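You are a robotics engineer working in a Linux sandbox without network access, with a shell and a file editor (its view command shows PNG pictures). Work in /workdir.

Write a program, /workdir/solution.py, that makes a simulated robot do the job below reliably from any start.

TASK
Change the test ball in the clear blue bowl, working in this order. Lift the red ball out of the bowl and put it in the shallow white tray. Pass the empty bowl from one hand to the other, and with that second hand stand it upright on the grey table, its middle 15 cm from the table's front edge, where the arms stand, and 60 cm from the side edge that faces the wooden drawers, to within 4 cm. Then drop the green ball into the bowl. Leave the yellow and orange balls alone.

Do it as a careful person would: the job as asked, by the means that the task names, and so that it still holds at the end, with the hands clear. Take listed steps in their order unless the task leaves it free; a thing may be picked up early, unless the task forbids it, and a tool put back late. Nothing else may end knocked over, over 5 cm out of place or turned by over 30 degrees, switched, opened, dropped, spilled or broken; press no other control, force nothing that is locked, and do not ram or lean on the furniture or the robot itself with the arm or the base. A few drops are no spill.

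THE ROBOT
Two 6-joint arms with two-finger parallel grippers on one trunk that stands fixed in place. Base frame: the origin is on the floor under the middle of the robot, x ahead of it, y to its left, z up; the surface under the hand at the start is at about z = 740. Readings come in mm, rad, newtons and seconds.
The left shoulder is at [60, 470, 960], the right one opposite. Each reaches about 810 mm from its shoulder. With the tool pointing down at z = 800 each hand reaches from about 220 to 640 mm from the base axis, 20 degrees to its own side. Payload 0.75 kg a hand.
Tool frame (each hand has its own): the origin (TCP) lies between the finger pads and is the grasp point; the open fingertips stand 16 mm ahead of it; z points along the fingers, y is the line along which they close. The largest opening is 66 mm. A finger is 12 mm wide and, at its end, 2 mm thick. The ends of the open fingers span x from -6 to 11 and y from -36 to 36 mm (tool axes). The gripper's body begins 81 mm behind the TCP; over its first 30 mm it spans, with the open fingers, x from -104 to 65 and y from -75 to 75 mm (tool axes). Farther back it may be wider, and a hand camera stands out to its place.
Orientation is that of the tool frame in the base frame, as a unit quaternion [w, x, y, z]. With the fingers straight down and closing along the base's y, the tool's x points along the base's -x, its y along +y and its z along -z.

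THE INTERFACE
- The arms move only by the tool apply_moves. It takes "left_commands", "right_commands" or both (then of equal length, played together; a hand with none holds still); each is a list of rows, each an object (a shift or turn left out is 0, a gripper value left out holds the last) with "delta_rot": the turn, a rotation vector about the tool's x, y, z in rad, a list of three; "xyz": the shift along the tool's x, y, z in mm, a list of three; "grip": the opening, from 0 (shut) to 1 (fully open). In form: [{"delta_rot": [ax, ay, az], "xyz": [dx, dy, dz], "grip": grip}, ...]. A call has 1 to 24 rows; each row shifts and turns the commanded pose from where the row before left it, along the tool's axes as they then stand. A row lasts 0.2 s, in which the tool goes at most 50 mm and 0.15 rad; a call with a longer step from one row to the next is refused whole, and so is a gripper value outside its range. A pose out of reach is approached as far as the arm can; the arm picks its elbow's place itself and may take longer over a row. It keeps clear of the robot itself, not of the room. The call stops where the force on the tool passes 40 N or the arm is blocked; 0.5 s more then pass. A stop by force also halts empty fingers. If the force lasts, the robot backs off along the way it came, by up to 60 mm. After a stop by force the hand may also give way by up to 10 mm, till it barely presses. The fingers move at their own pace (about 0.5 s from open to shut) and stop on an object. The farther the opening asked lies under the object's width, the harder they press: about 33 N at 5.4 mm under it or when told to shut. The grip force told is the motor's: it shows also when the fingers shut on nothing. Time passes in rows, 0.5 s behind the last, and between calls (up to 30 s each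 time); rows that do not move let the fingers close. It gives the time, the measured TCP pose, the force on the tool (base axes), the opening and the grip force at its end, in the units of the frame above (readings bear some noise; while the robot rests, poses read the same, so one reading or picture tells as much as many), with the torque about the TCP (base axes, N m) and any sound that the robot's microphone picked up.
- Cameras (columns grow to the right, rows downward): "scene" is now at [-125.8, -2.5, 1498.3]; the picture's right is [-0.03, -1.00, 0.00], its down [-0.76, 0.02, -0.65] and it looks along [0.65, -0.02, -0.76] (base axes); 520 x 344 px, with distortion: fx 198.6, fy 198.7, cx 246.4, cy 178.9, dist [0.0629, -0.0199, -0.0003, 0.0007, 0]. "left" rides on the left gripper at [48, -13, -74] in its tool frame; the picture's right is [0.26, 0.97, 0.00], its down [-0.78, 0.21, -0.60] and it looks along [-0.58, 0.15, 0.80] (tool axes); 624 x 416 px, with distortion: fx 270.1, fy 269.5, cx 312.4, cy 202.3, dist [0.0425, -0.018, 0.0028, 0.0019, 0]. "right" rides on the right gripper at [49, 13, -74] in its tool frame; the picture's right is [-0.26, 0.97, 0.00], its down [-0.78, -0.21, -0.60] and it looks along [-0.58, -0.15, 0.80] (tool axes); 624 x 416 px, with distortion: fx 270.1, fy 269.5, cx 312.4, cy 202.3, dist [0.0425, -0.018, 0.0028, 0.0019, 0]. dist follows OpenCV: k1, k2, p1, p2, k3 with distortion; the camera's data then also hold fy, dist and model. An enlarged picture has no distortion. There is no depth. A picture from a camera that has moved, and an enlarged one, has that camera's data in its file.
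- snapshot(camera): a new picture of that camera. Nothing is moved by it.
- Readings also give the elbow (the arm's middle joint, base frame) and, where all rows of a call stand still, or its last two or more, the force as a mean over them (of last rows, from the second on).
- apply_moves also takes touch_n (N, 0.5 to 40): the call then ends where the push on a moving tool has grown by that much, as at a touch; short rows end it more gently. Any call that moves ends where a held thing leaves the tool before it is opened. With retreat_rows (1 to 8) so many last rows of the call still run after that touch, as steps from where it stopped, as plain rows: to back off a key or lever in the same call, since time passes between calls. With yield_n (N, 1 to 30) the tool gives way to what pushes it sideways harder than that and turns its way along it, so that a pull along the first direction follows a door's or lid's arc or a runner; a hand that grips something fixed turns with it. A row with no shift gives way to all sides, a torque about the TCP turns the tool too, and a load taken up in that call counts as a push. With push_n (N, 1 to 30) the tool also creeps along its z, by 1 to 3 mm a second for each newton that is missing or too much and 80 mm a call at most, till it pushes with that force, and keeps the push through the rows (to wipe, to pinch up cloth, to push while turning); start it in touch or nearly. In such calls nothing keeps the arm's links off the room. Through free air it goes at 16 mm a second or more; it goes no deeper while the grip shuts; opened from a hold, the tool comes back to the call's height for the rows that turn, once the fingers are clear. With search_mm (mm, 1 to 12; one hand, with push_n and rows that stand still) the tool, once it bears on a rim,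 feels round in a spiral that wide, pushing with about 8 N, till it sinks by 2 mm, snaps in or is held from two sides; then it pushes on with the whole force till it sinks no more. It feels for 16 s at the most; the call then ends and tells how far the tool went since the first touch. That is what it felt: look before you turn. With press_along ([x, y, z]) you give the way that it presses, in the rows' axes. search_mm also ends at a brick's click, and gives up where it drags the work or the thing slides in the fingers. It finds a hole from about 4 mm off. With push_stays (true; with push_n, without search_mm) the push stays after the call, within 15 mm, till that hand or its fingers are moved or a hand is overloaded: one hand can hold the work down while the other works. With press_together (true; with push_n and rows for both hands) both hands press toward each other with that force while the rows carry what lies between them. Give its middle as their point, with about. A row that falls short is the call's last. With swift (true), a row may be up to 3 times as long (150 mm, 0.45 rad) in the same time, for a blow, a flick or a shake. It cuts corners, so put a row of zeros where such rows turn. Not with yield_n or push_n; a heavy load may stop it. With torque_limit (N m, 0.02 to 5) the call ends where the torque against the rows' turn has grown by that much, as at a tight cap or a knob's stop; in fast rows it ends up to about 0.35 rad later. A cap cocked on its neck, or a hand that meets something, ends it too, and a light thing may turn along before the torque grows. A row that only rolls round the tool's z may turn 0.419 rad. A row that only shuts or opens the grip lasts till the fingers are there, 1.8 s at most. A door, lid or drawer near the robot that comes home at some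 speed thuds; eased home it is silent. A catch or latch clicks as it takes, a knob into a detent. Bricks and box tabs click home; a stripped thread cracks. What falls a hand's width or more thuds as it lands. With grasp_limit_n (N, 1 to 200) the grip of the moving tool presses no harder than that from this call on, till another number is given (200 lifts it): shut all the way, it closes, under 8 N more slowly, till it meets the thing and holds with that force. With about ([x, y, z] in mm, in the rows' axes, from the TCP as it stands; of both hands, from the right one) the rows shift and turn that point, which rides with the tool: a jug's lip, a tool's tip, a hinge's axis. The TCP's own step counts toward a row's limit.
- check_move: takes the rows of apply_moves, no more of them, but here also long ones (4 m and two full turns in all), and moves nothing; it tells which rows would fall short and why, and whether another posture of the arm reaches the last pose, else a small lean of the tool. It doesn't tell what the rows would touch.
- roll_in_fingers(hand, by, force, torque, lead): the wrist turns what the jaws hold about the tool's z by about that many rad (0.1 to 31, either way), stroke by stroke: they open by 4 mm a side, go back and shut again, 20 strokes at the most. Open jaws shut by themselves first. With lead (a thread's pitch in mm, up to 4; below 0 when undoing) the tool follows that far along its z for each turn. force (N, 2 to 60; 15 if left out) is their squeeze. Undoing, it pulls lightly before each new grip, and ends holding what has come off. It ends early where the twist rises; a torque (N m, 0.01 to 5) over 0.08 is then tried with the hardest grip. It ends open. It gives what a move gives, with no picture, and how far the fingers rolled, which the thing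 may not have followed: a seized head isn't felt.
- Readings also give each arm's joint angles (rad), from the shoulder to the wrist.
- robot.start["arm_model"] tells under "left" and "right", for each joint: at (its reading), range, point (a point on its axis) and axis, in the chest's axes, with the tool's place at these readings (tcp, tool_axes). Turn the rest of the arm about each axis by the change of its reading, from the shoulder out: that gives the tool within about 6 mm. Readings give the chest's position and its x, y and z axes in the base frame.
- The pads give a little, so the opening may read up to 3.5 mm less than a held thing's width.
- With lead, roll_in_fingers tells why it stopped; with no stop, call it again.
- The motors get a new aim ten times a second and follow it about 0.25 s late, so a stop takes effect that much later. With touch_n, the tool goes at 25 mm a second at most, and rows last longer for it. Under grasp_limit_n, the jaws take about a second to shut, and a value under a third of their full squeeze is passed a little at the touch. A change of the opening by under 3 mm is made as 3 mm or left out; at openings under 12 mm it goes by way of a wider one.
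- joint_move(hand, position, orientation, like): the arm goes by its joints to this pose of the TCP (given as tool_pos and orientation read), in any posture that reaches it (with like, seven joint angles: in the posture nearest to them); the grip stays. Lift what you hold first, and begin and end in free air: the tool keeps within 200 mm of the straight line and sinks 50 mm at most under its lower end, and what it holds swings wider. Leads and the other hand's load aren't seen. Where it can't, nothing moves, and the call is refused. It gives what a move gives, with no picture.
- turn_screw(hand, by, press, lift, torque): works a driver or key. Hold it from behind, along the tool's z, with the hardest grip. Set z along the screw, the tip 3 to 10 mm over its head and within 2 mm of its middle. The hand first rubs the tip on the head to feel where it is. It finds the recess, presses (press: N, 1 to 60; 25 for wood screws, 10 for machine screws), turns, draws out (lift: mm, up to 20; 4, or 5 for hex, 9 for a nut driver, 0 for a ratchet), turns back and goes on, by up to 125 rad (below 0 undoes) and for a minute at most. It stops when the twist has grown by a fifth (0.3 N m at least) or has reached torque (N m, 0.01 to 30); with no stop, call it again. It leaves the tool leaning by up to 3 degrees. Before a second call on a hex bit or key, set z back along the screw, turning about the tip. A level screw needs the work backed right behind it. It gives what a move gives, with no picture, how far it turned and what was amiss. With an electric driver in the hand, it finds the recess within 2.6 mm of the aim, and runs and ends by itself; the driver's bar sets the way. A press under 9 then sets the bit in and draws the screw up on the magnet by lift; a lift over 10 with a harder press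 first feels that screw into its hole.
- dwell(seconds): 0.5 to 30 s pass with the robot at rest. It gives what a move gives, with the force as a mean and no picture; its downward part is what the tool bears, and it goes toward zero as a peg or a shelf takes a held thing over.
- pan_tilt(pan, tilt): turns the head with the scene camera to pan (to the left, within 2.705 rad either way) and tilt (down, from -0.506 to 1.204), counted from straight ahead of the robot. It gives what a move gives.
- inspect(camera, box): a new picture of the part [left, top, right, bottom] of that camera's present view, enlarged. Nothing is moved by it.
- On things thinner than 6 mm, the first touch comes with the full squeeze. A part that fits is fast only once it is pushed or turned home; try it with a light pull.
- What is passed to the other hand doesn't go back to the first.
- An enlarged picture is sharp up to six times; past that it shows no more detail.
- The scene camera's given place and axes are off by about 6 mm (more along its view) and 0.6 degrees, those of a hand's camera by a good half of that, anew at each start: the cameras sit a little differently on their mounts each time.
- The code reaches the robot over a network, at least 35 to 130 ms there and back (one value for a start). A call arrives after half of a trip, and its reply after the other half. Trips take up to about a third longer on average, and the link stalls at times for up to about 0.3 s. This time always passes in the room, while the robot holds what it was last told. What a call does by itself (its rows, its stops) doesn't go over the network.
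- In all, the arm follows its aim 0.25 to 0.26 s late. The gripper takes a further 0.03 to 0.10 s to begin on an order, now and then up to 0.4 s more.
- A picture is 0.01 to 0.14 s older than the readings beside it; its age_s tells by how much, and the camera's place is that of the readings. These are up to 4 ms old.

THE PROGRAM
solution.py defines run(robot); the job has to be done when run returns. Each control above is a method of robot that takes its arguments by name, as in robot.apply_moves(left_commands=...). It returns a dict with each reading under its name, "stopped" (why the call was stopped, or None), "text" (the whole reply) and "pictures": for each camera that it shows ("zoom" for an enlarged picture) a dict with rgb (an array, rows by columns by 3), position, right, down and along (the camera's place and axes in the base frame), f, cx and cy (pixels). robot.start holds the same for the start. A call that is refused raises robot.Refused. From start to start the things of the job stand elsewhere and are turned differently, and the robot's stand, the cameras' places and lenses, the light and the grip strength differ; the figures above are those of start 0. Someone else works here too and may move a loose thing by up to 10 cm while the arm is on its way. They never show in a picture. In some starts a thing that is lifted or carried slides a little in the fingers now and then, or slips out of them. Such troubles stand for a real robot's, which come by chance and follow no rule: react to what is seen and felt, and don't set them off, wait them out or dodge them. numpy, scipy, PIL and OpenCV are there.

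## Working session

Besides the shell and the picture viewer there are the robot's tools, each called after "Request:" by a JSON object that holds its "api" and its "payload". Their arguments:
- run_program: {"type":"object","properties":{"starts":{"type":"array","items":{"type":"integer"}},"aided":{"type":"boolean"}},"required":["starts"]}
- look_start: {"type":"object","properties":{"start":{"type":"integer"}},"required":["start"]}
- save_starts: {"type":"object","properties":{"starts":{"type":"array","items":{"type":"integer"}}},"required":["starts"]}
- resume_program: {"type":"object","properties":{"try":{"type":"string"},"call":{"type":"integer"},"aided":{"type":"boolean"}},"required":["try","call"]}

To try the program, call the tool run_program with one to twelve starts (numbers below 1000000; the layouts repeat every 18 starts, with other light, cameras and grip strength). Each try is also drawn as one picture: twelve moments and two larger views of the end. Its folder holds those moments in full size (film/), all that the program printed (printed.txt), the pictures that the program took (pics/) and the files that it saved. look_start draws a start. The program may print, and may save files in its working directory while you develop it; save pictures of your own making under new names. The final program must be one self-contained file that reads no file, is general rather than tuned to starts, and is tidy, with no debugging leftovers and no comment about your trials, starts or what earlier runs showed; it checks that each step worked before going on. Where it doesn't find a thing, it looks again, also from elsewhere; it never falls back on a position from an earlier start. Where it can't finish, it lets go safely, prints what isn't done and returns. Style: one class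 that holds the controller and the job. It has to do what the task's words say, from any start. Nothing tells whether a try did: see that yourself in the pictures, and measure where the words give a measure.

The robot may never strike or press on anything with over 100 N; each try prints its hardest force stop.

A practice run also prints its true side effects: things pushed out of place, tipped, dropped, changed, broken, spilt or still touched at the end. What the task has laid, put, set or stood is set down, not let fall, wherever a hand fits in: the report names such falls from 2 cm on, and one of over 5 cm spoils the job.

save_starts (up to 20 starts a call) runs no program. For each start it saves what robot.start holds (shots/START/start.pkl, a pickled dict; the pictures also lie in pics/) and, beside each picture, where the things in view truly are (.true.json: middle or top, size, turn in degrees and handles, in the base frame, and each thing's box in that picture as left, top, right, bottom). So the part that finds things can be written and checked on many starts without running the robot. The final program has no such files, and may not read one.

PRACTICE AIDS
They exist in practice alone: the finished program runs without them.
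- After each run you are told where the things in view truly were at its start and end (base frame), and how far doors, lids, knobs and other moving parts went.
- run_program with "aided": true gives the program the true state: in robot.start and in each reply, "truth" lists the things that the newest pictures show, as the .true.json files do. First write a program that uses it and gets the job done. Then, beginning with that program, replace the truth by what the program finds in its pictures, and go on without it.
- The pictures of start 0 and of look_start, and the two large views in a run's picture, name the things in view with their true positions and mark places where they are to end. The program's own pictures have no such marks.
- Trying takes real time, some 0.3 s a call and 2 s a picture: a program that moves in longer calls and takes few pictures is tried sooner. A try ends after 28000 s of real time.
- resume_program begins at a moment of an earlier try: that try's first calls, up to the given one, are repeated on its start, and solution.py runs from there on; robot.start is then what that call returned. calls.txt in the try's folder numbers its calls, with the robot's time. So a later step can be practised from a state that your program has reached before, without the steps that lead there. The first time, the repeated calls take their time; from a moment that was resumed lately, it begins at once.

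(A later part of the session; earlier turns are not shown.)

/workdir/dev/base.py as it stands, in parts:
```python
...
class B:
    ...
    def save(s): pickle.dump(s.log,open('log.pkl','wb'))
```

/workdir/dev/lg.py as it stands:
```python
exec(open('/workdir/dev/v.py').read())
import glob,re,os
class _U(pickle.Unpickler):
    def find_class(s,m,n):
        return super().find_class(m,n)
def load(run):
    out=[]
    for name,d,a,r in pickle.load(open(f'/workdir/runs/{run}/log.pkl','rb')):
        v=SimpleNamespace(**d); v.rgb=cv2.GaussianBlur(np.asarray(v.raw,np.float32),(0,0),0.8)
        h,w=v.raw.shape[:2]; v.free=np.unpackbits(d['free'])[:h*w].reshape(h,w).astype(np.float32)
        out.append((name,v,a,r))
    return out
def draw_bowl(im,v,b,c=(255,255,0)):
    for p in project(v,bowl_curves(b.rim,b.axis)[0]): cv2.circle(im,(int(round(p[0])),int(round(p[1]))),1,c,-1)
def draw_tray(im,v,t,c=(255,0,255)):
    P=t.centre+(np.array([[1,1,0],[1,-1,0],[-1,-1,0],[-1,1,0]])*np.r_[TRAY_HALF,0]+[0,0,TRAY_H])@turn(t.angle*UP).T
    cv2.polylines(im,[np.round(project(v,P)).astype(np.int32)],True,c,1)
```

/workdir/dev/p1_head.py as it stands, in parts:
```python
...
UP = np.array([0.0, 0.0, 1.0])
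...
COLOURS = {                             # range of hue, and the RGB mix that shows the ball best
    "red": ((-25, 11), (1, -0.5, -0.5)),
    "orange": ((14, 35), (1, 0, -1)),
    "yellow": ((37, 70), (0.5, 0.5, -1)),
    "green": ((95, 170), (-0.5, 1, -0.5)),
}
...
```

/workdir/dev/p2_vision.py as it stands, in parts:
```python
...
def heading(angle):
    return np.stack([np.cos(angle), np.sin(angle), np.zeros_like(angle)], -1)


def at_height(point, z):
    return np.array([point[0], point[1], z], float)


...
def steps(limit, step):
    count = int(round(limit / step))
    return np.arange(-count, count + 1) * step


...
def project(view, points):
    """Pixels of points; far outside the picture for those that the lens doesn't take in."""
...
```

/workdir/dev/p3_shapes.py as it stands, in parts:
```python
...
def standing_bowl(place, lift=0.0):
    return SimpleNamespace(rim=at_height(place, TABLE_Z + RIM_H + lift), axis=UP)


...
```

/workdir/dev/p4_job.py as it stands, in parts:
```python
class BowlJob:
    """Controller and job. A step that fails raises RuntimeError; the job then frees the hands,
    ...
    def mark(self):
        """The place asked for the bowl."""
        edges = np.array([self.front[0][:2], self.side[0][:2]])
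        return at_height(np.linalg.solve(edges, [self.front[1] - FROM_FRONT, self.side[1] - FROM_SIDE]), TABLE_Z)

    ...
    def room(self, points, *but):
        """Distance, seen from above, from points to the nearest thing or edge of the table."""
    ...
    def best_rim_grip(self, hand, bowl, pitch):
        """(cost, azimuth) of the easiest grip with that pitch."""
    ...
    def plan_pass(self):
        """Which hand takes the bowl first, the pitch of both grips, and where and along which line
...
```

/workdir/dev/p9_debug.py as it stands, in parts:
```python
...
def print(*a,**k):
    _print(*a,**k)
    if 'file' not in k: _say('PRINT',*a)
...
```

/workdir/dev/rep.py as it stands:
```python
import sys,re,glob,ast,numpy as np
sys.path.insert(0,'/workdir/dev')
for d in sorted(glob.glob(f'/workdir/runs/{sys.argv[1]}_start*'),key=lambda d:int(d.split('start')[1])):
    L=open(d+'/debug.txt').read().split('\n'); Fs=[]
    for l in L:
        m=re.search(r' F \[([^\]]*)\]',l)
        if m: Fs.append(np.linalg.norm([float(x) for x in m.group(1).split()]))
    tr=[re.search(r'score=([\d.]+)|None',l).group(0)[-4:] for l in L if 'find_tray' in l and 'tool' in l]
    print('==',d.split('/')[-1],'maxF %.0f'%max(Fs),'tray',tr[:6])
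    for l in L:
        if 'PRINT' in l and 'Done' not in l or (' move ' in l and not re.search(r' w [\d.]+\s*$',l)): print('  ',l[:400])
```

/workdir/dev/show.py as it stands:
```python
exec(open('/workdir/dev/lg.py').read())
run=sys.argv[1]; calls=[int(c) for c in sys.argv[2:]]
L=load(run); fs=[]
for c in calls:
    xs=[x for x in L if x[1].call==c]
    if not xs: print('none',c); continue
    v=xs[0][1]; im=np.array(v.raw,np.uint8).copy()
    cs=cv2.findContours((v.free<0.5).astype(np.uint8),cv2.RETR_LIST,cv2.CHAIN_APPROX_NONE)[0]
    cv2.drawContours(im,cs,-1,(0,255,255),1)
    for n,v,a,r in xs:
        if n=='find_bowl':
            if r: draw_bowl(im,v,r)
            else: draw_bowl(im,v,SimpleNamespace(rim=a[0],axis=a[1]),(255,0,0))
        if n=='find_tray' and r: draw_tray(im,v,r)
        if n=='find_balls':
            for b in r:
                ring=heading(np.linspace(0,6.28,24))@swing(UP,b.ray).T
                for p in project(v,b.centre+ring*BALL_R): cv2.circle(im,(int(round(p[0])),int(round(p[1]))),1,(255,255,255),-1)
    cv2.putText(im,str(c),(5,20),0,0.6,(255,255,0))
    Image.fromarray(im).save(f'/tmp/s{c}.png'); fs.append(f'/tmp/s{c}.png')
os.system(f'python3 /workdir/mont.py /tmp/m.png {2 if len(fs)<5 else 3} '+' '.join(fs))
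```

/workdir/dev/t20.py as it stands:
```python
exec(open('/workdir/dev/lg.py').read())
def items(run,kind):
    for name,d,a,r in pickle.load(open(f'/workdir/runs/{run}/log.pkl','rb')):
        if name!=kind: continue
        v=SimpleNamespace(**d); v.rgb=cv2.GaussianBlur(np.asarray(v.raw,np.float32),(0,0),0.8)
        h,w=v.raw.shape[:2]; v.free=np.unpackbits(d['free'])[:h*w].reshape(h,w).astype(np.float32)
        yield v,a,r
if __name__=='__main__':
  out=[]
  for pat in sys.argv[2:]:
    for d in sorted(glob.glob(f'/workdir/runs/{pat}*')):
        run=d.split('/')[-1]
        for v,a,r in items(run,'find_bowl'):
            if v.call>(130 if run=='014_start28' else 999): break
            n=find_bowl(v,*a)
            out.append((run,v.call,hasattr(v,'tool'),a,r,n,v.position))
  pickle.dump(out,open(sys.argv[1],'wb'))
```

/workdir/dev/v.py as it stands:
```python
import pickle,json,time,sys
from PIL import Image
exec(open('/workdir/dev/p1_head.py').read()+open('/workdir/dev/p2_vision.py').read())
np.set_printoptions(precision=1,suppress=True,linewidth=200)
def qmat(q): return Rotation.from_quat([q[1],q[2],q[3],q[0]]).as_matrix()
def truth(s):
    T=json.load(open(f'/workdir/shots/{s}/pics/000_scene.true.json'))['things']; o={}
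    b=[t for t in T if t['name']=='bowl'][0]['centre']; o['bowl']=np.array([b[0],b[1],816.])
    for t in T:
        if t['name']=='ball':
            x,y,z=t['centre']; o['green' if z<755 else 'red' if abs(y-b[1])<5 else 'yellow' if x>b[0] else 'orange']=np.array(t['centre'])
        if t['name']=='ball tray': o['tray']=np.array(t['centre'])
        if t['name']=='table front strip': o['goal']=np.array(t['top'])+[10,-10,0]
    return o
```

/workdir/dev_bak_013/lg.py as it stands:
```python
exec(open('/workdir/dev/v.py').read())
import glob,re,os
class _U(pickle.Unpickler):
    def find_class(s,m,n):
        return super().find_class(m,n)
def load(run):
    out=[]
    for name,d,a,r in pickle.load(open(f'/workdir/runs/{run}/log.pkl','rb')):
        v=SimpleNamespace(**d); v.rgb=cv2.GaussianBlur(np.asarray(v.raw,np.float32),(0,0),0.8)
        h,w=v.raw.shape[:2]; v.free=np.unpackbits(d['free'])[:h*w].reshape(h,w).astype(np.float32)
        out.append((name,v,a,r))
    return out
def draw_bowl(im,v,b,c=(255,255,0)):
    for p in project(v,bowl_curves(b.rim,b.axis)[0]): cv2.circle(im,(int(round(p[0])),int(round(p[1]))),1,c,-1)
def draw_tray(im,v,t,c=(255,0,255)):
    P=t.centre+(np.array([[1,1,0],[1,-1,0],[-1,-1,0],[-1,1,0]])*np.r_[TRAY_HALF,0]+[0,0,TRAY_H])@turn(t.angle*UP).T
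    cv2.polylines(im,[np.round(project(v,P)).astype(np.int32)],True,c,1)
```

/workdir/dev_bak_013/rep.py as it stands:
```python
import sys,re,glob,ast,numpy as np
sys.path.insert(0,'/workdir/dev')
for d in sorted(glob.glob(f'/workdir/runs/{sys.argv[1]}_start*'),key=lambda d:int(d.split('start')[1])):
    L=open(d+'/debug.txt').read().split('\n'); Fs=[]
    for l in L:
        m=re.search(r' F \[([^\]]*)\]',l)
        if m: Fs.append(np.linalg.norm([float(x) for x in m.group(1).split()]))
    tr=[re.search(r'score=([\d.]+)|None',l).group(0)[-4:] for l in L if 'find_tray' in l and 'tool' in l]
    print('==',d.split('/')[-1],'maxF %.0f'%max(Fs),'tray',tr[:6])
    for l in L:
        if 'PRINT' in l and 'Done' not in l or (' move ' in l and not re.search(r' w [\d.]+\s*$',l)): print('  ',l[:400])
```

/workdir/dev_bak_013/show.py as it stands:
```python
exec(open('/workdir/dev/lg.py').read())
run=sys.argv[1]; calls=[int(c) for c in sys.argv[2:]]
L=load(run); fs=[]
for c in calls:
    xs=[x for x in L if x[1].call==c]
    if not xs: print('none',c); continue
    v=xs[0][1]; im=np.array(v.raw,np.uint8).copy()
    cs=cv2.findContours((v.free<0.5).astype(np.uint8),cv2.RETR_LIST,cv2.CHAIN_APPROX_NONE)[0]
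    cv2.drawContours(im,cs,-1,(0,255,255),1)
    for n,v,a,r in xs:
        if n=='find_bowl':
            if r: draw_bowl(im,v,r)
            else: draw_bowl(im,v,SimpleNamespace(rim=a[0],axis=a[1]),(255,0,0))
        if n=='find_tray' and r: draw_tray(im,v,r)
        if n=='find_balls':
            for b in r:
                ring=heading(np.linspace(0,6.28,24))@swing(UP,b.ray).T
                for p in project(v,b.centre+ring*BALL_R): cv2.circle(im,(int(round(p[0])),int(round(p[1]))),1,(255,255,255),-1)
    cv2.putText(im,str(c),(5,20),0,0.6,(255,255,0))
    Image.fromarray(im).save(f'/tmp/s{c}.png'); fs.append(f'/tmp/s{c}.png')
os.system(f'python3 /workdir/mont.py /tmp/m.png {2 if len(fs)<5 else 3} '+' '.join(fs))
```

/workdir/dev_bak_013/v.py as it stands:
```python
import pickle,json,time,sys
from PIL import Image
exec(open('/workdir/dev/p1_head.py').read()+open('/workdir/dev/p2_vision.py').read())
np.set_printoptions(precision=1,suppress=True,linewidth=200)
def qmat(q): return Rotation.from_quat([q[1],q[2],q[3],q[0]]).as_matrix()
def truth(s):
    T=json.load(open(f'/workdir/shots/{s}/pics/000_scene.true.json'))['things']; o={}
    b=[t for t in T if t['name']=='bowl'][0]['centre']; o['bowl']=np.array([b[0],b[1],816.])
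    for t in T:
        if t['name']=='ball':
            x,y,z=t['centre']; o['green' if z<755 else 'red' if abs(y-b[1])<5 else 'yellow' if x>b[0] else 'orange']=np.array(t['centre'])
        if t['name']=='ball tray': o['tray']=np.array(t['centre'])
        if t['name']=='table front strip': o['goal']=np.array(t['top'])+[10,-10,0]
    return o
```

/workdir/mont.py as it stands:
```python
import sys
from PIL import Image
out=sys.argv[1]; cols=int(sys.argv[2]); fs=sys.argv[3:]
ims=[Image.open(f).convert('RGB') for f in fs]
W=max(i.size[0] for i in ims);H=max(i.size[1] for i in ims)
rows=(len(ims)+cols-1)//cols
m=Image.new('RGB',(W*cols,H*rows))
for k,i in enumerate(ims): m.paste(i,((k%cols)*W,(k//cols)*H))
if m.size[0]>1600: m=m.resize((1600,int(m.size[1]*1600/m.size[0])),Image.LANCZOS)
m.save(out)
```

Request:
{"api": "run_program", "payload": {"starts": [28,30,31,32,33,34,35,36,37,38,39,40], "aided": true}}

```text
start 28: the program ran to its end; ended at 159 s after 121 calls; force stops 0; side effects: none; picture: runs/015_start28/film.png
truly, at the start (base frame, mm): ball middle [410.0, -208.0, 757.0], turned -90.0 degrees; ball tray middle [410.0, -368.0, 752.0], turned -90.0 degrees; bowl middle [410.0, -208.0, 778.0], turned -90.0 degrees; table front strip top [370.0, 168.0, 740.0], turned -90.0 degrees; ball middle [369.0, -36.0, 753.0], turned 128.0 degrees; ball middle [392.0, -408.0, 757.0], turned -90.0 degrees; ball middle [428.0, -408.0, 757.0], turned -90.0 degrees
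truly, at the end (base frame, mm): ball middle [409.0, -352.0, 757.0], turned 151.0 degrees; ball tray middle [410.0, -368.0, 752.0], turned -90.0 degrees; bowl middle [374.0, 160.0, 778.0], turned -107.0 degrees; table front strip top [370.0, 168.0, 740.0], turned -90.0 degrees; ball middle [374.0, 158.0, 757.0], turned 143.0 degrees; ball middle [392.0, -408.0, 757.0], turned -90.0 degrees; ball middle [428.0, -408.0, 757.0], turned -90.0 degrees
Done; the bowl stands 3 mm from its mark.

start 30: the program ran to its end; ended at 157 s after 126 calls; force stops 0; side effects: none; picture: runs/015_start30/film.png
truly, at the start (base frame, mm): ball middle [460.0, 109.0, 757.0], turned -90.0 degrees; ball tray middle [460.0, -51.0, 752.0], turned -90.0 degrees; bowl middle [460.0, 109.0, 778.0], turned -90.0 degrees; table front strip top [420.0, 168.0, 740.0], turned -90.0 degrees; ball middle [447.0, 291.0, 753.0], turned -51.0 degrees; ball middle [442.0, -91.0, 757.0], turned -90.0 degrees; ball middle [478.0, -91.0, 757.0], turned -90.0 degrees
truly, at the end (base frame, mm): ball middle [461.0, -29.0, 757.0], turned 41.0 degrees; ball tray middle [460.0, -51.0, 752.0], turned -90.0 degrees; bowl middle [432.0, 159.0, 778.0], turned -99.0 degrees; table front strip top [420.0, 168.0, 740.0], turned -90.0 degrees; ball middle [434.0, 162.0, 757.0], turned -82.0 degrees; ball middle [442.0, -91.0, 757.0], turned -90.0 degrees; ball middle [478.0, -91.0, 757.0], turned -90.0 degrees
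Done; the bowl stands 2 mm from its mark.

start 31: the program ran to its end; ended at 171 s after 134 calls; force stops 0; side effects: none; picture: runs/015_start31/film.png
truly, at the start (base frame, mm): ball middle [460.0, -111.0, 757.0], turned -90.0 degrees; ball tray middle [460.0, -271.0, 752.0], turned -90.0 degrees; bowl middle [460.0, -111.0, 778.0], turned -90.0 degrees; table front strip top [420.0, 118.0, 740.0], turned -90.0 degrees; ball middle [533.0, 107.0, 753.0], turned -21.0 degrees; ball middle [442.0, -311.0, 757.0], turned -90.0 degrees; ball middle [478.0, -311.0, 757.0], turned -90.0 degrees
truly, at the end (base frame, mm): ball middle [452.0, -242.0, 757.0], turned -46.0 degrees; ball tray middle [460.0, -271.0, 752.0], turned -90.0 degrees; bowl middle [434.0, 114.0, 778.0], turned -103.0 degrees; table front strip top [420.0, 118.0, 740.0], turned -90.0 degrees; ball middle [431.0, 115.0, 757.0], turned 72.0 degrees; ball middle [442.0, -311.0, 757.0], turned -90.0 degrees; ball middle [478.0, -311.0, 757.0], turned -90.0 degrees
Done; the bowl stands 4 mm from its mark.

start 32: the program ran to its end; ended at 155 s after 120 calls; force stops 0; side effects: none; picture: runs/015_start32/film.png
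truly, at the start (base frame, mm): ball middle [460.0, -195.0, 757.0], turned -90.0 degrees; ball tray middle [460.0, -355.0, 752.0], turned -90.0 degrees; bowl middle [460.0, -195.0, 778.0], turned -90.0 degrees; table front strip top [420.0, 168.0, 740.0], turned -90.0 degrees; ball middle [492.0, 0.0, 753.0], turned -17.0 degrees; ball middle [442.0, -395.0, 757.0], turned -90.0 degrees; ball middle [478.0, -395.0, 757.0], turned -90.0 degrees
truly, at the end (base frame, mm): ball middle [456.0, -338.0, 757.0], turned 165.0 degrees; ball tray middle [460.0, -355.0, 752.0], turned -90.0 degrees; bowl middle [429.0, 160.0, 778.0], turned -97.0 degrees; table front strip top [420.0, 168.0, 740.0], turned -90.0 degrees; ball middle [428.0, 160.0, 757.0], turned -14.0 degrees; ball middle [442.0, -395.0, 757.0], turned -90.0 degrees; ball middle [478.0, -395.0, 757.0], turned -90.0 degrees
Done; the bowl stands 7 mm from its mark.

start 33: the program ran to its end; ended at 165 s after 125 calls; force stops 0; side effects: none; picture: runs/015_start33/film.png
truly, at the start (base frame, mm): ball middle [410.0, -60.0, 757.0], turned -90.0 degrees; ball tray middle [410.0, -220.0, 752.0], turned -90.0 degrees; bowl middle [410.0, -60.0, 778.0], turned -90.0 degrees; table front strip top [370.0, 168.0, 740.0], turned -90.0 degrees; ball middle [479.0, 111.0, 753.0], turned -73.0 degrees; ball middle [392.0, -260.0, 757.0], turned -90.0 degrees; ball middle [428.0, -260.0, 757.0], turned -90.0 degrees
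truly, at the end (base frame, mm): ball middle [403.0, -197.0, 757.0], turned 62.0 degrees; ball tray middle [410.0, -220.0, 752.0], turned -90.0 degrees; bowl middle [388.0, 157.0, 778.0], turned -94.0 degrees; table front strip top [370.0, 168.0, 740.0], turned -90.0 degrees; ball middle [390.0, 158.0, 757.0], turned -115.0 degrees; ball middle [392.0, -260.0, 757.0], turned -90.0 degrees; ball middle [428.0, -260.0, 757.0], turned -90.0 degrees
Done; the bowl stands 1 mm from its mark.

start 34: the program ran to its end; ended at 247 s after 193 calls; force stops 0; side effects: none; picture: runs/015_start34/film.png
truly, at the start (base frame, mm): ball middle [460.0, -144.0, 757.0], turned -90.0 degrees; ball tray middle [460.0, -304.0, 752.0], turned -90.0 degrees; bowl middle [460.0, -144.0, 778.0], turned -90.0 degrees; table front strip top [420.0, 118.0, 740.0], turned -90.0 degrees; ball middle [485.0, -24.0, 753.0], turned 170.0 degrees; ball middle [442.0, -344.0, 757.0], turned -90.0 degrees; ball middle [478.0, -344.0, 757.0], turned -90.0 degrees
truly, at the end (base frame, mm): ball middle [455.0, -280.0, 757.0], turned 151.0 degrees; ball tray middle [460.0, -304.0, 752.0], turned -90.0 degrees; bowl middle [444.0, 104.0, 778.0], turned -95.0 degrees; table front strip top [420.0, 118.0, 740.0], turned -90.0 degrees; ball middle [445.0, 104.0, 757.0], turned -154.0 degrees; ball middle [442.0, -344.0, 757.0], turned -90.0 degrees; ball middle [478.0, -344.0, 757.0], turned -90.0 degrees
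Setback: the bowl isn't where it was seen
Done; the bowl stands 4 mm from its mark.

start 35: the program ran to its end; ended at 151 s after 116 calls; force stops 0; side effects: none; picture: runs/015_start35/film.png
truly, at the start (base frame, mm): ball middle [360.0, -60.0, 757.0], turned -90.0 degrees; ball tray middle [360.0, -220.0, 752.0], turned -90.0 degrees; bowl middle [360.0, -60.0, 778.0], turned -90.0 degrees; table front strip top [320.0, 168.0, 740.0], turned -90.0 degrees; ball middle [435.0, 124.0, 753.0], turned -22.0 degrees; ball middle [342.0, -260.0, 757.0], turned -90.0 degrees; ball middle [378.0, -260.0, 757.0], turned -90.0 degrees; plastic table sheet middle [675.0, 100.0, 741.0], its own corners [[459.0, 612.0, 740.0], [456.0, -430.0, 740.0], [904.0, -429.0, 740.0], [905.0, 437.0, 740.0]], 100% lying open
truly, at the end (base frame, mm): ball middle [363.0, -212.0, 757.0], turned 135.0 degrees; ball tray middle [360.0, -221.0, 752.0], turned -90.0 degrees; bowl middle [332.0, 159.0, 778.0], turned -101.0 degrees; table front strip top [320.0, 168.0, 740.0], turned -90.0 degrees; ball middle [332.0, 160.0, 757.0], turned -37.0 degrees; ball middle [378.0, -260.0, 757.0], turned -90.0 degrees; ball middle [342.0, -260.0, 757.0], turned -90.0 degrees
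Done; the bowl stands 4 mm from its mark.

start 36: the program ran to its end; ended at 269 s after 217 calls; force stops 0; side effects: none; picture: runs/015_start36/film.png
truly, at the start (base frame, mm): ball middle [410.0, 7.0, 757.0], turned -90.0 degrees; ball tray middle [410.0, -153.0, 752.0], turned -90.0 degrees; bowl middle [410.0, 7.0, 778.0], turned -90.0 degrees; table front strip top [370.0, 118.0, 740.0], turned -90.0 degrees; ball middle [463.0, 238.0, 753.0], turned -52.0 degrees; ball middle [392.0, -193.0, 757.0], turned -90.0 degrees; ball middle [428.0, -193.0, 757.0], turned -90.0 degrees
truly, at the end (base frame, mm): ball middle [401.0, -126.0, 757.0], turned -150.0 degrees; ball tray middle [410.0, -153.0, 752.0], turned -90.0 degrees; bowl middle [383.0, 106.0, 778.0], turned -109.0 degrees; table front strip top [370.0, 118.0, 740.0], turned -90.0 degrees; ball middle [382.0, 109.0, 757.0], turned -111.0 degrees; ball middle [392.0, -193.0, 757.0], turned -90.0 degrees; ball middle [428.0, -193.0, 757.0], turned -90.0 degrees
Done; the bowl stands 7 mm from its mark.

start 37: the program ran to its end; ended at 150 s after 117 calls; force stops 0; side effects: none; picture: runs/015_start37/film.png
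truly, at the start (base frame, mm): ball middle [410.0, -148.0, 757.0], turned -90.0 degrees; ball tray middle [410.0, -308.0, 752.0], turned -90.0 degrees; bowl middle [410.0, -148.0, 778.0], turned -90.0 degrees; table front strip top [370.0, 118.0, 740.0], turned -90.0 degrees; ball middle [422.0, 15.0, 753.0], turned -9.0 degrees; ball middle [392.0, -348.0, 757.0], turned -90.0 degrees; ball middle [428.0, -348.0, 757.0], turned -90.0 degrees
truly, at the end (base frame, mm): ball middle [404.0, -282.0, 757.0], turned 167.0 degrees; ball tray middle [410.0, -308.0, 752.0], turned -90.0 degrees; bowl middle [382.0, 110.0, 778.0], turned -101.0 degrees; table front strip top [370.0, 118.0, 740.0], turned -90.0 degrees; ball middle [383.0, 111.0, 757.0], turned 5.0 degrees; ball middle [392.0, -348.0, 757.0], turned -90.0 degrees; ball middle [428.0, -348.0, 757.0], turned -90.0 degrees
Done; the bowl stands 5 mm from its mark.

start 38: the program ran to its end; ended at 155 s after 114 calls; force stops 0; side effects: none; picture: runs/015_start38/film.png
truly, at the start (base frame, mm): ball middle [360.0, -57.0, 757.0], turned -90.0 degrees; ball tray middle [360.0, -217.0, 752.0], turned -90.0 degrees; bowl middle [360.0, -57.0, 778.0], turned -90.0 degrees; table front strip top [320.0, 218.0, 740.0], turned -90.0 degrees; ball middle [426.0, 124.0, 753.0], turned 87.0 degrees; ball middle [342.0, -257.0, 757.0], turned -90.0 degrees; ball middle [378.0, -257.0, 757.0], turned -90.0 degrees
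truly, at the end (base frame, mm): ball middle [355.0, -196.0, 757.0], turned 63.0 degrees; ball tray middle [360.0, -217.0, 752.0], turned -90.0 degrees; bowl middle [335.0, 206.0, 778.0], turned -101.0 degrees; table front strip top [320.0, 218.0, 740.0], turned -90.0 degrees; ball middle [338.0, 207.0, 757.0], turned 88.0 degrees; ball middle [378.0, -257.0, 757.0], turned -90.0 degrees; ball middle [342.0, -257.0, 757.0], turned -90.0 degrees
Done; the bowl stands 4 mm from its mark.

start 39: the program ran to its end; ended at 151 s after 123 calls; force stops 0; side effects: none; picture: runs/015_start39/film.png
truly, at the start (base frame, mm): ball middle [460.0, -92.0, 757.0], turned -90.0 degrees; ball tray middle [460.0, -252.0, 752.0], turned -90.0 degrees; bowl middle [460.0, -92.0, 778.0], turned -90.0 degrees; table front strip top [420.0, 218.0, 740.0], turned -90.0 degrees; ball middle [433.0, 36.0, 753.0], turned 167.0 degrees; ball middle [442.0, -292.0, 757.0], turned -90.0 degrees; ball middle [478.0, -292.0, 757.0], turned -90.0 degrees
truly, at the end (base frame, mm): ball middle [454.0, -227.0, 757.0], turned -137.0 degrees; ball tray middle [460.0, -252.0, 752.0], turned -90.0 degrees; bowl middle [434.0, 211.0, 778.0], turned -99.0 degrees; table front strip top [420.0, 218.0, 740.0], turned -90.0 degrees; ball middle [433.0, 213.0, 757.0], turned -178.0 degrees; ball middle [442.0, -292.0, 757.0], turned -90.0 degrees; ball middle [478.0, -292.0, 757.0], turned -90.0 degrees
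Done; the bowl stands 4 mm from its mark.

start 40: the program ran to its end; ended at 168 s after 135 calls; force stops 0; side effects: none; picture: runs/015_start40/film.png
truly, at the start (base frame, mm): ball middle [460.0, -1.0, 757.0], turned -90.0 degrees; ball tray middle [460.0, -161.0, 752.0], turned -90.0 degrees; bowl middle [460.0, -1.0, 778.0], turned -90.0 degrees; table front strip top [420.0, 118.0, 740.0], turned -90.0 degrees; ball middle [520.0, 109.0, 753.0], turned -90.0 degrees; ball middle [442.0, -201.0, 757.0], turned -90.0 degrees; ball middle [478.0, -201.0, 757.0], turned -90.0 degrees
truly, at the end (base frame, mm): ball middle [460.0, -147.0, 757.0], turned -50.0 degrees; ball tray middle [460.0, -161.0, 752.0], turned -90.0 degrees; bowl middle [424.0, 111.0, 778.0], turned -95.0 degrees; table front strip top [420.0, 118.0, 740.0], turned -90.0 degrees; ball middle [425.0, 109.0, 757.0], turned -164.0 degrees; ball middle [442.0, -201.0, 757.0], turned -90.0 degrees; ball middle [478.0, -201.0, 757.0], turned -90.0 degrees
Done; the bowl stands 8 mm from its mark.
```

```bash
cd /workdir; python3 dev/rep.py 015 | cut -c1-250; grep "PRINT\|shift_ball\|restand\|stand_bowl\|MARK\|TRUTH.*bowl\|survey\|plan_pass" runs/015_start36/debug.txt | cut -c1-140 | awk '!/TRUTH/{if(p)print p; p=""; print} /TRUTH/{p=$0}'; echo;  grep "PRINT\|shift_ball\|restand\|stand_bowl\|MARK\|TRUTH.*bowl\|survey\|plan_pass" runs/015_start34/debug.txt | cut -c1-140 | awk '!/TRUTH/{if(p)print p; p=""; print} /TRUTH/{p=$0}'
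```

```text
== 015_start28 maxF 23 tray ['0.62', '0.36']
== 015_start30 maxF 29 tray ['0.80', '0.47']
== 015_start31 maxF 34 tray ['0.63', '0.47', 'None']
== 015_start32 maxF 25 tray ['0.64', '0.44']
== 015_start33 maxF 27 tray ['0.54', '0.50']
== 015_start34 maxF 28 tray ['0.56', '0.40']
   [ 137.6 #107] PRINT Setback: the bowl isn't where it was seen
== 015_start35 maxF 23 tray ['0.62', '0.48']
== 015_start36 maxF 31 tray ['0.54', '0.51']
== 015_start37 maxF 33 tray ['0.57', '0.42']
== 015_start38 maxF 23 tray ['0.54', '0.52']
== 015_start39 maxF 30 tray ['0.56', '0.53']
== 015_start40 maxF 32 tray ['0.51', '0.38']
[   0.0 #1]    TRUTH [('ball', [410.0, 7.0, 757.0], 0), ('ball t', [410.0, -153.0, 752.0], 0), ('bowl', [410.0, 7.0, 778.0], 0), ('ball', [4
[   5.8 #4] survey []
[  18.3 #14]    MARK [374.6 112.8 740. ]
[  18.3 #14] shift_ball [red tray]
[  53.8 #42] survey []
[  56.8 #46] plan_pass [] => [right 0.27 -0.27 [405.  40. 740.] -1.57] 0.2s
[  90.5 #74]    TRUTH [('bowl', [405.0, 43.0, 818.0], 2)]
[  93.5 #74] stand_bowl [left <rim=[  1.9 -63.5   7.1] axis=[ 14.1 -17.  -52.9]> -0.27]
[ 105.3 #88]    TRUTH [('bowl', [380.0, 111.0, 778.0], 0)]
[ 111.9 #91] survey []
[ 114.1 #95] shift_ball [green bowl]
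[ 121.4 #99]    TRUTH [('bowl', [394.0, 41.0, 778.0], 0)]
[ 147.2 #119] survey []
[ 150.4 #123] shift_ball [green table]
[ 163.7 #133]    TRUTH [('bowl', [394.0, 43.0, 778.0], 0), ('ball', [390.0, 42.0, 756.0], 7)]
[ 190.6 #153] survey []
[ 194.6 #157] restand_bowl []
[ 207.4 #168]    TRUTH [('bowl', [385.0, 47.0, 811.0], 1)]
[ 209.3 #168] stand_bowl [left <rim=[  1.  -63.4   6.6] axis=[ -0.4 -17.1 -54.7]> 0.00]
[ 219.9 #180]    TRUTH [('bowl', [383.0, 106.0, 778.0], 0)]
[ 225.6 #183] survey []
[ 227.8 #187] shift_ball [green bowl]
[ 263.6 #213] survey []
[ 266.4 #217] PRINT Done; the bowl stands 7 mm from its mark.

[   0.0 #1]    TRUTH [('ball', [460.0, -144.0, 757.0], 0), ('ball t', [460.0, -304.0, 752.0], 0), ('bowl', [460.0, -144.0, 778.0], 0), ('bal
[   5.5 #4] survey []
[  17.9 #14]    MARK [453.5  98.9 740. ]
[  17.9 #14] shift_ball [red tray]
[  32.2 #25]    TRUTH [('ball', [455.0, -150.0, 756.0], 6), ('bowl', [456.0, -148.0, 778.0], 0)]
[  54.7 #40] survey []
[  57.1 #44] plan_pass [] => [right 0.27 -0.27 [385.  20. 740.] -1.57] 0.1s
[  92.3 #72]    TRUTH [('bowl', [373.0, 29.0, 818.0], 1)]
[  95.2 #72] stand_bowl [left <rim=[  2.2 -62.    8.7] axis=[ 14.6 -17.1 -52.7]> -0.27]
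[ 105.8 #84]    TRUTH [('bowl', [442.0, 103.0, 778.0], 0)]
[ 112.3 #87] survey []
[ 114.7 #91] shift_ball [green bowl]
[ 119.4 #93]    TRUTH [('bowl', [437.0, 167.0, 778.0], 0)]
[ 137.6 #107] PRINT Setback: the bowl isn't where it was seen
[ 145.7 #111] survey []
[ 145.7 #114] shift_ball [green table]
[ 170.5 #130] survey []
[ 174.0 #134] restand_bowl []
[ 185.5 #143]    TRUTH [('bowl', [429.0, 172.0, 817.0], 1)]
[ 187.7 #143] stand_bowl [left <rim=[  6.7 -63.1   8.8] axis=[ -0.5 -17.1 -54.7]> 0.00]
[ 199.4 #157]    TRUTH [('bowl', [444.0, 104.0, 778.0], 0)]
[ 205.2 #160] survey []
[ 207.6 #164] shift_ball [green bowl]
[ 241.6 #189] survey []
[ 244.4 #193] PRINT Done; the bowl stands 4 mm from its mark.
```

```bash
cd /workdir && for d in runs/01[345]_start*; do echo ${d#runs/} $(grep "ball_in_hand" $d/debug.txt | sed 's/.*=> //; s/\] .*/]/') "tilt" $(grep "held_bowl" $d/debug.txt | sed 's/.*axis=\[\([^]]*\)\].*/\1/' | awk '{printf "%.0f ", sqrt($1*$1+$2*$2)}'); done; python3 dev/show.py 015_start34 $(grep "find_edge" runs/015_start34/debug.txt | sed 's/.*#\([0-9]*\)\].*/\1/') 12 ; grep -B8 MARK runs/015_start34/debug.txt | grep -v move | cut -c1-200
```

```text
013_start11 [3.4 0.5 8. ] [2.5 0.3 8.3] tilt 3 1 1 1
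013_start12 [1.1 0.3 8. ] [ 2.2 -0.1 9.1] tilt 2 3 2 0
013_start13 [ 3. -0.5 9.4] [2.4 0.6 7.9] tilt 4 3 1 2 0
013_start14 [ 4.5 -0.2 9.4] [4. 0.7 6.5] tilt 4 1 0 1 2 0
013_start15 [ 2.1 -0. 7.9] [3.3 0.6 7.8] tilt 4 1 1 1 2 0
013_start16 [4. 0.3 8.2] [ 2. -0.1 6.2] tilt 5 3 0 1 2 0
013_start17 [ 1.3 -0.8 8.3] [3.2 0. 9.6] tilt 3 1 0 1 1
013_start7 [3.3 0.4 9. ] [ 4.2 -0.6 7.9] [5. 0.3 9.4] tilt 0 1 1 1 0 3 0 1
013_start9 [ 3.9 -0.2 8.8] [ 2.2 0.3 10.1] tilt 1 0 1 1
014_start18 [ 2.6 -0.3 8.4] [ 4. -0.1 8.8] tilt 2 3 0 6 2 0
014_start19 [ 3.8 -0.3 5.9] [3.6 0.3 8.8] tilt 3 3 1 6 2 0
014_start20 [ 2.2 -0.3 8. ] [3.6 0.3 8.2] [3.5 0.3 7.5] tilt 4 2 0 5 0 2 1
014_start21 [ 4.3 -0.1 8.2] [3.4 0.2 8.9] tilt 3 2 2 1 0
014_start22 [3.3 0.1 9.5] [ 2.5 0.4 10.1] tilt 4 2 0 1 1
014_start23 [ 3.5 -0.3 10. ] [2.4 0.7 5.8] tilt 2 2 0 1 2 0
014_start24 [ 3.3 -0.2 10. ] [3.4 0.6 7.9] tilt 4 1 0 2 1 1
014_start25 [0.5 0.3 8.7] [ 3.4 -0.2 7.6] tilt 1 0 1 1 1
014_start26 [ 2.7 -0.4 7.2] [1.2 0.4 7.5] tilt 3 0 0 2 0
014_start27 [1.6 0.1 8. ] [1.9 0.5 7. ] tilt 2 1 1 0
014_start28 tilt
014_start29 [0.7 0.6 7.6] [3.6 0.3 6.3] tilt 3 1 1 0 1 1
015_start28 [ 2.1 -0.4 7.5] [4.9 0.3 8.2] tilt 4 1 1 3 2
015_start30 [3.5 0. 8.5] [2.3 0.3 9. ] tilt 2 2 2 2 0
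015_start31 [ 1.5 -0.1 6.5] [2.4 0.5 9.7] tilt 2 4 0 1 0
015_start32 [ 2.1 -0.4 6.9] [4.5 0.6 7.6] tilt 1 1 6 2 0
015_start33 [ 3.8 -0.5 6.8] [3.7 0.4 9.2] tilt 4 2 0 0 2 0
015_start34 [ 4.2 -0.5 9.5] [ 4.8 -0.1 12.8] [ 4.7 -0.4 7.1] tilt 4 2 0 1 1 1 2 1
015_start35 [ 2. -0. 4.7] [2.5 0.4 8.3] tilt 3 1 1 1 1
015_start36 [ 1.6 -0.4 10.2] [2.6 0.5 7.9] [1.3 0.4 7.5] [2.6 0.6 7. ] tilt 2 2 1 2 2 0 1 1
015_start37 [ 3.6 -0.3 9.3] [2.2 0.6 7.1] tilt 4 6 1 2 0
015_start38 [ 1.7 -0.4 9.6] [3.1 0.6 6.4] tilt 4 2 1 1
015_start39 [ 5.4 -0.1 7.5] [ 4.4 -0.8 5.8] tilt 2 1 6 6 1
015_start40 [6.4 0.1 7.6] [3.7 0.2 8.8] tilt 3 2 0 4 1 0
[   5.5 #9]     find_edge  -> <normal=[ -2.3 -57.3   0. ] distance=501.00 score=321.10> 0.3s 
[   5.5 #9] measure_front_edge []
[  14.0 #12]     find_bowl  -> <rim=[ 458.1 -139.2  819.3] axis=[ 1.  -1.7 57.3] cover=0.83 score=0.74> 0.2s tool [ 497.1 -200.3  977.7]
[  17.9 #14]     find_bowl  -> <rim=[ 474.1 -152.1  812. ] axis=[-0.4  0.3 57.3] cover=0.99 score=0.84> 0.1s 
[  17.9 #14]     find_edge  -> <normal=[-57.3   1.8   0. ] distance=173.00 score=312.00> 0.3s tool [ 497.1 -200.3  977.7]
[  17.9 #14]    MARK [453.5  98.9 740. ]
```

```bash
cd /workdir && cat > /tmp/a.py <<'EOF'
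exec(open('/workdir/dev/lg.py').read())
exec(open('/workdir/dev/t20.py').read().split("if __name__")[0].split('\n',1)[1])
fs=[]
for run in sys.argv[1:]:
  for v,a,r in items(run,'find_edge'):
    im=np.array(v.raw,np.uint8).copy()
    if r:
        P=at_height(a[0],740)+r.distance*r.normal+np.outer(steps(a[3]/2,15),np.cross(UP,r.normal))
        for p in project(v,P): cv2.circle(im,(int(round(p[0])),int(round(p[1]))),1,(255,0,0),-1)
    Image.fromarray(im).save(f'/tmp/s{len(fs)}.png'); fs.append(f'/tmp/s{len(fs)}.png')
os.system('python3 /workdir/mont.py /tmp/m.png 2 '+' '.join(fs))
EOF
python3 /tmp/a.py 015_start34 015_start33; grep -h find_edge runs/01[345]*/debug.txt | grep -v tool | sed 's/.*normal=\[ *\([^ ]*\) .*/\1/' | tr '\n' ' '
```

```text
0.5 -2.3 0.5 -0.5 0. 0. -0.9 -0.9 -1.4 -0.9 0. -0.9 -0.5 -2.3 -0.5 -0.5 0. -0.5 -0.5 0. 0. 0. 0. 0. 0.5 0. 0. 0. 0. 0. 0. 0.5 0.5 0. 0.5 0.5 0.5 0.5 0. -2.3 0. -1.4 -2.3 -0.5 -1.4 -1.4 -1.4 -0.9 -0.5 
```

View /tmp/m.png

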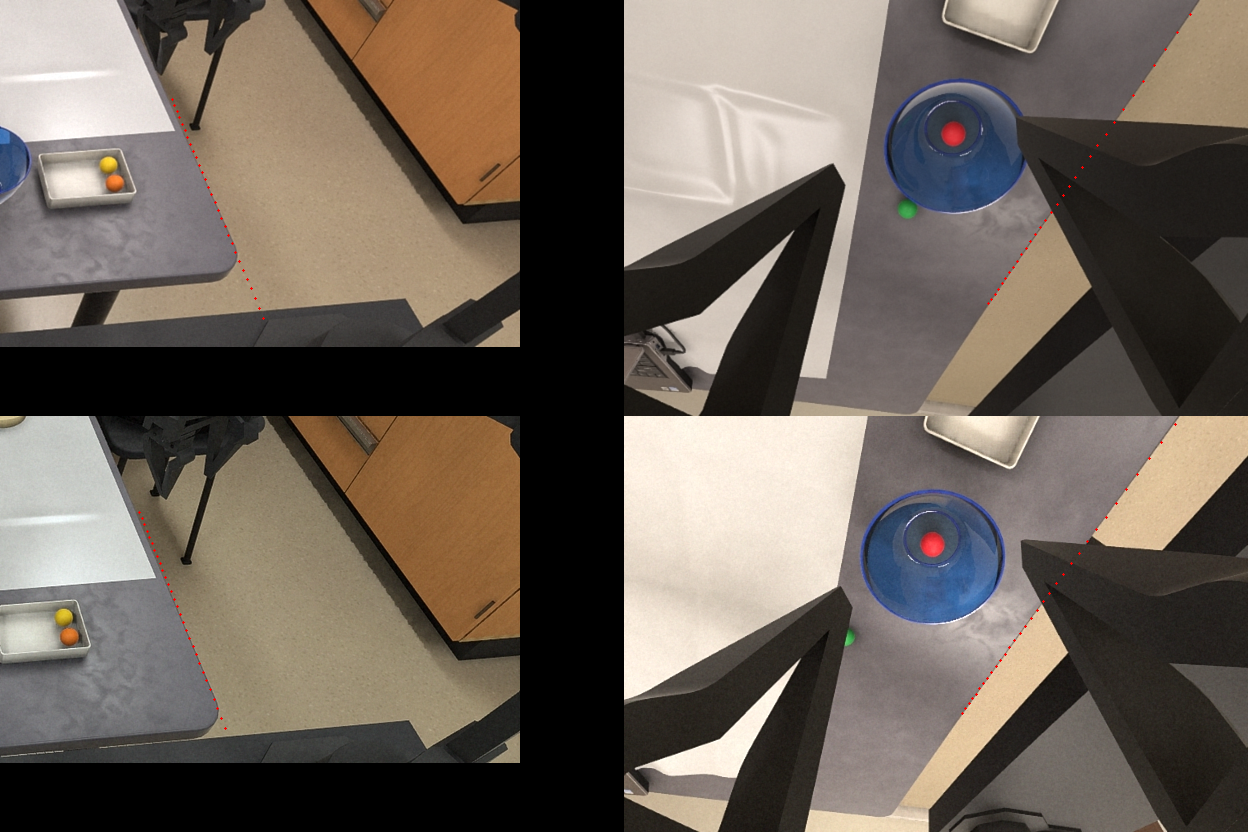

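```bash
cd /workdir && grep "PRINT\|shift_ball\|restand\|stand_bowl\|take_rim\|TRUTH.*bowl\|survey\|plan_pass" runs/011_start6/debug.txt | cut -c1-140 | awk '!/TRUTH/{if(p)print p; p=""; print} /TRUTH/{p=$0}' | head -30; grep -h plan_pass runs/01[345]*/debug.txt | awk '{print $6,$7,$8}' | sort | uniq -c; ls dev
```

```text
[   0.0 #1]    TRUTH [('ball', [360.0, -143.0, 757.0], 0), ('ball t', [360.0, -303.0, 752.0], 0), ('bowl', [360.0, -143.0, 778.0], 0), ('bal
[   6.2 #5] survey []
[  16.9 #12] shift_ball [red tray]
[  52.9 #37] survey []
[  55.2 #40] plan_pass [] => [right 0.27 -0.27 [365.  80. 740.] -1.57] 0.2s
[  55.2 #40] take_rim [right <rim=[ 369.9 -143.8  816. ] axis=[ 0.   0.  57.3]> -1.55 0.27]
[  74.3 #58]    TRUTH [('bowl', [368.0, 83.0, 816.0], 2)]
[  75.4 #59] take_rim [left <rim=[365.4  80.6 860. ] axis=[ 0.3  0.  57.3]> 1.57 -0.27]
[  88.5 #70]    TRUTH [('bowl', [361.0, 85.0, 816.0], 4)]
[  91.8 #71] PRINT Setback: the bowl isn't seen in the left hand
[ 102.6 #82]    TRUTH [('bowl', [359.0, 85.0, 778.0], 0)]
[ 110.1 #84] survey []
[ 110.1 #86] restand_bowl []
[ 110.1 #86] take_rim [left <rim=[369.9  88.  816. ] axis=[ 0.   0.  57.3]> 1.55 0.00]
[ 114.9 #90]    TRUTH [('bowl', [361.0, 160.0, 778.0], 0)]
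[ 117.2 #91] PRINT Setback: the left hand doesn't see the bowl where it was
[ 124.9 #95] survey []
[ 124.9 #97] restand_bowl []
[ 124.9 #97] take_rim [left <rim=[372.3 163.3 816. ] axis=[ 0.   0.  57.3]> 1.55 0.00]
[ 137.7 #107]    TRUTH [('bowl', [350.0, 162.0, 821.0], 2)]
[ 137.7 #107] PRINT Setback: the bowl isn't seen in the left hand
[ 148.6 #118]    TRUTH [('bowl', [349.0, 162.0, 778.0], 0)]
[ 154.8 #120] survey []
[ 154.8 #122] shift_ball [green bowl]
[ 183.3 #141] survey []
[ 185.8 #144] PRINT Done; the bowl stands 19 mm from its mark.
     28 => [right 0.27
      4 => [right 0.54
base.py
cam.py
e2.py
e3.py
e4.py
e5.py
ed.py
lg.py
p1_head.py
p2_old.py
p2_vision.py
p3_shapes.py
p4_job.py
p9_debug.py
rep.py
show.py
t1.py
t10.py
t11.py
t12.py
t13.py
t14.py
t15.py
t2.py
t20.py
t21.py
t22.py
t3.py
t4.py
t5.py
t6.py
t7.py
t8.py
t9.py
v.py
```

```bash
cd /workdir && cat > dev/h.py <<'EOF'
exec(open('/workdir/dev/v.py').read())
exec(open('/workdir/dev/p3_shapes.py').read()+open('/workdir/dev/p4_job.py').read())
def job(s):
    st=pickle.load(open(f'/workdir/shots/{s}/start.pkl','rb'))
    j=BowlJob(SimpleNamespace(start=st,Refused=KeyError)); j.mount=dict(j.told_mount); T=truth(s)
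    j.things={c:SimpleNamespace(centre=T[c].astype(float)) for c in COLOURS}
    j.things['bowl']=SimpleNamespace(rim=T['bowl'],axis=UP); j.things['tray']=SimpleNamespace(centre=at_height(T['tray'],740),angle=np.pi/2)
    j.front=np.array([-1.,0,0]),-(T['goal'][0]-150); j.side=np.array([0,-1.,0]),-(T['goal'][1]-600)
    return j
EOF
cat > dev/t23.py <<'EOF'
exec(open('/workdir/dev/h.py').read())
for s in range(18):
    out=[]
    for ang in np.radians(np.arange(0,360,45)):
        j=job(s); j.things['red'].centre=j.things['tray'].centre+[0,22,17]
        j.things['bowl'].rim=j.things['bowl'].rim+95*heading(ang)
        if j.room(j.things['bowl'].rim,'bowl')<60: out.append('   .   '); continue
        try: p=j.plan_pass(); out.append('%s%+.0f%+.0f  '%(p[0][0],p[1]/.27,p[2]/.27))
        except RuntimeError: out.append(' NONE  ')
    o2=[]
    for ang in np.radians(np.arange(0,360,45)):
        j=job(s); pl=j.mark()+95*heading(ang)
        c=min(sum(j.best_rim_grip('left', standing_bowl(place), pitch)[0] for place in (pl,j.mark()))+8*pitch**2 for pitch in np.arange(-1,4)*.27)
        o2.append('%4.0f'%c)
    print(s,''.join(out),'| restand',''.join(o2))
EOF
python3 dev/t23.py
```

```text
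0 r+1-1  r+1-1  r+1-1  r+1-1  r+1-1     .      .      .    | restand    0   0   0   0   0   0   0   0
1 r+1-1  r+1-1     .   r+1-1  r+1-1     .      .      .    | restand    0   0   0   0   0   0   0   0
2 r+1-1  r+1-1  r+1-1  r+1-1  r+1-1     .      .      .    | restand    0   0   0   0   0   0   0   0
3 r+2+0  r+2+0     .      .   r+1-1     .      .      .    | restand    0   0   0   0   0   0   0   0
4 r+1-1     .      .   r+1-1  r+1-1     .      .      .    | restand    0   0   0   0   0   0   0   0
5 r+1-1  r+1-1     .      .   r+1-1     .      .      .    | restand    0   0   0   0   0   0   0   0
6 r+1-1  r+1-1  r+1-1  r+1-1  r+1-1     .      .      .    | restand    0   0   0   0   0   0   0   0
7 r+3+0     .      .   r+2+0  r+1-1     .      .      .    | restand    0   0   0   0   0   0   0   0
8 r+1-1  r+1-1  r+1-1  r+1-1  r+1-1     .      .      .    | restand    0   0   0   0   0   0   0   0
9 l+0+2  l+0+2  l-1+1  r+2+0  r+1-1     .      .      .    | restand    0   0   0   0   0   0   0   0
10 r+1-1  r+1-1  r+1-1  r-1+1  r-1+1     .      .      .    | restand    0   0   0   0   0   0   0   0
11 l+0+2  l+0+2     .   l+0+2  r+1-1     .      .      .    | restand    0   0   0   0   0   0   0   0
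12 l+0+2  l+0+2  l+0+2  r+2+0  r+1-1     .      .      .    | restand    0   0   0   0   0   0   0   0
13 r+1-1  r+1-1  r+1-1  r+1-1  r+1-1     .      .      .    | restand    0   0   0   0   0   0   0   0
14 r+1-1  r+1-1  r+1-1  r+1-1  r+1-1     .      .      .    | restand    0   0   0   0   0   0   0   0
15 r+1-1  r+1-1  r+1-1  r+1-1  r+1-1     .      .      .    | restand    0   0   0   0   0   0   0   0
16 r+1-1     .      .   r+1-1  r+1-1     .      .      .    | restand    0   0   0   0   0   0   0   0
17 r+1-1  r+1-1  r+1-1  r+1-1  r+1-1     .      .      .    | restand    0   0   0   0   0   0   0   0
```

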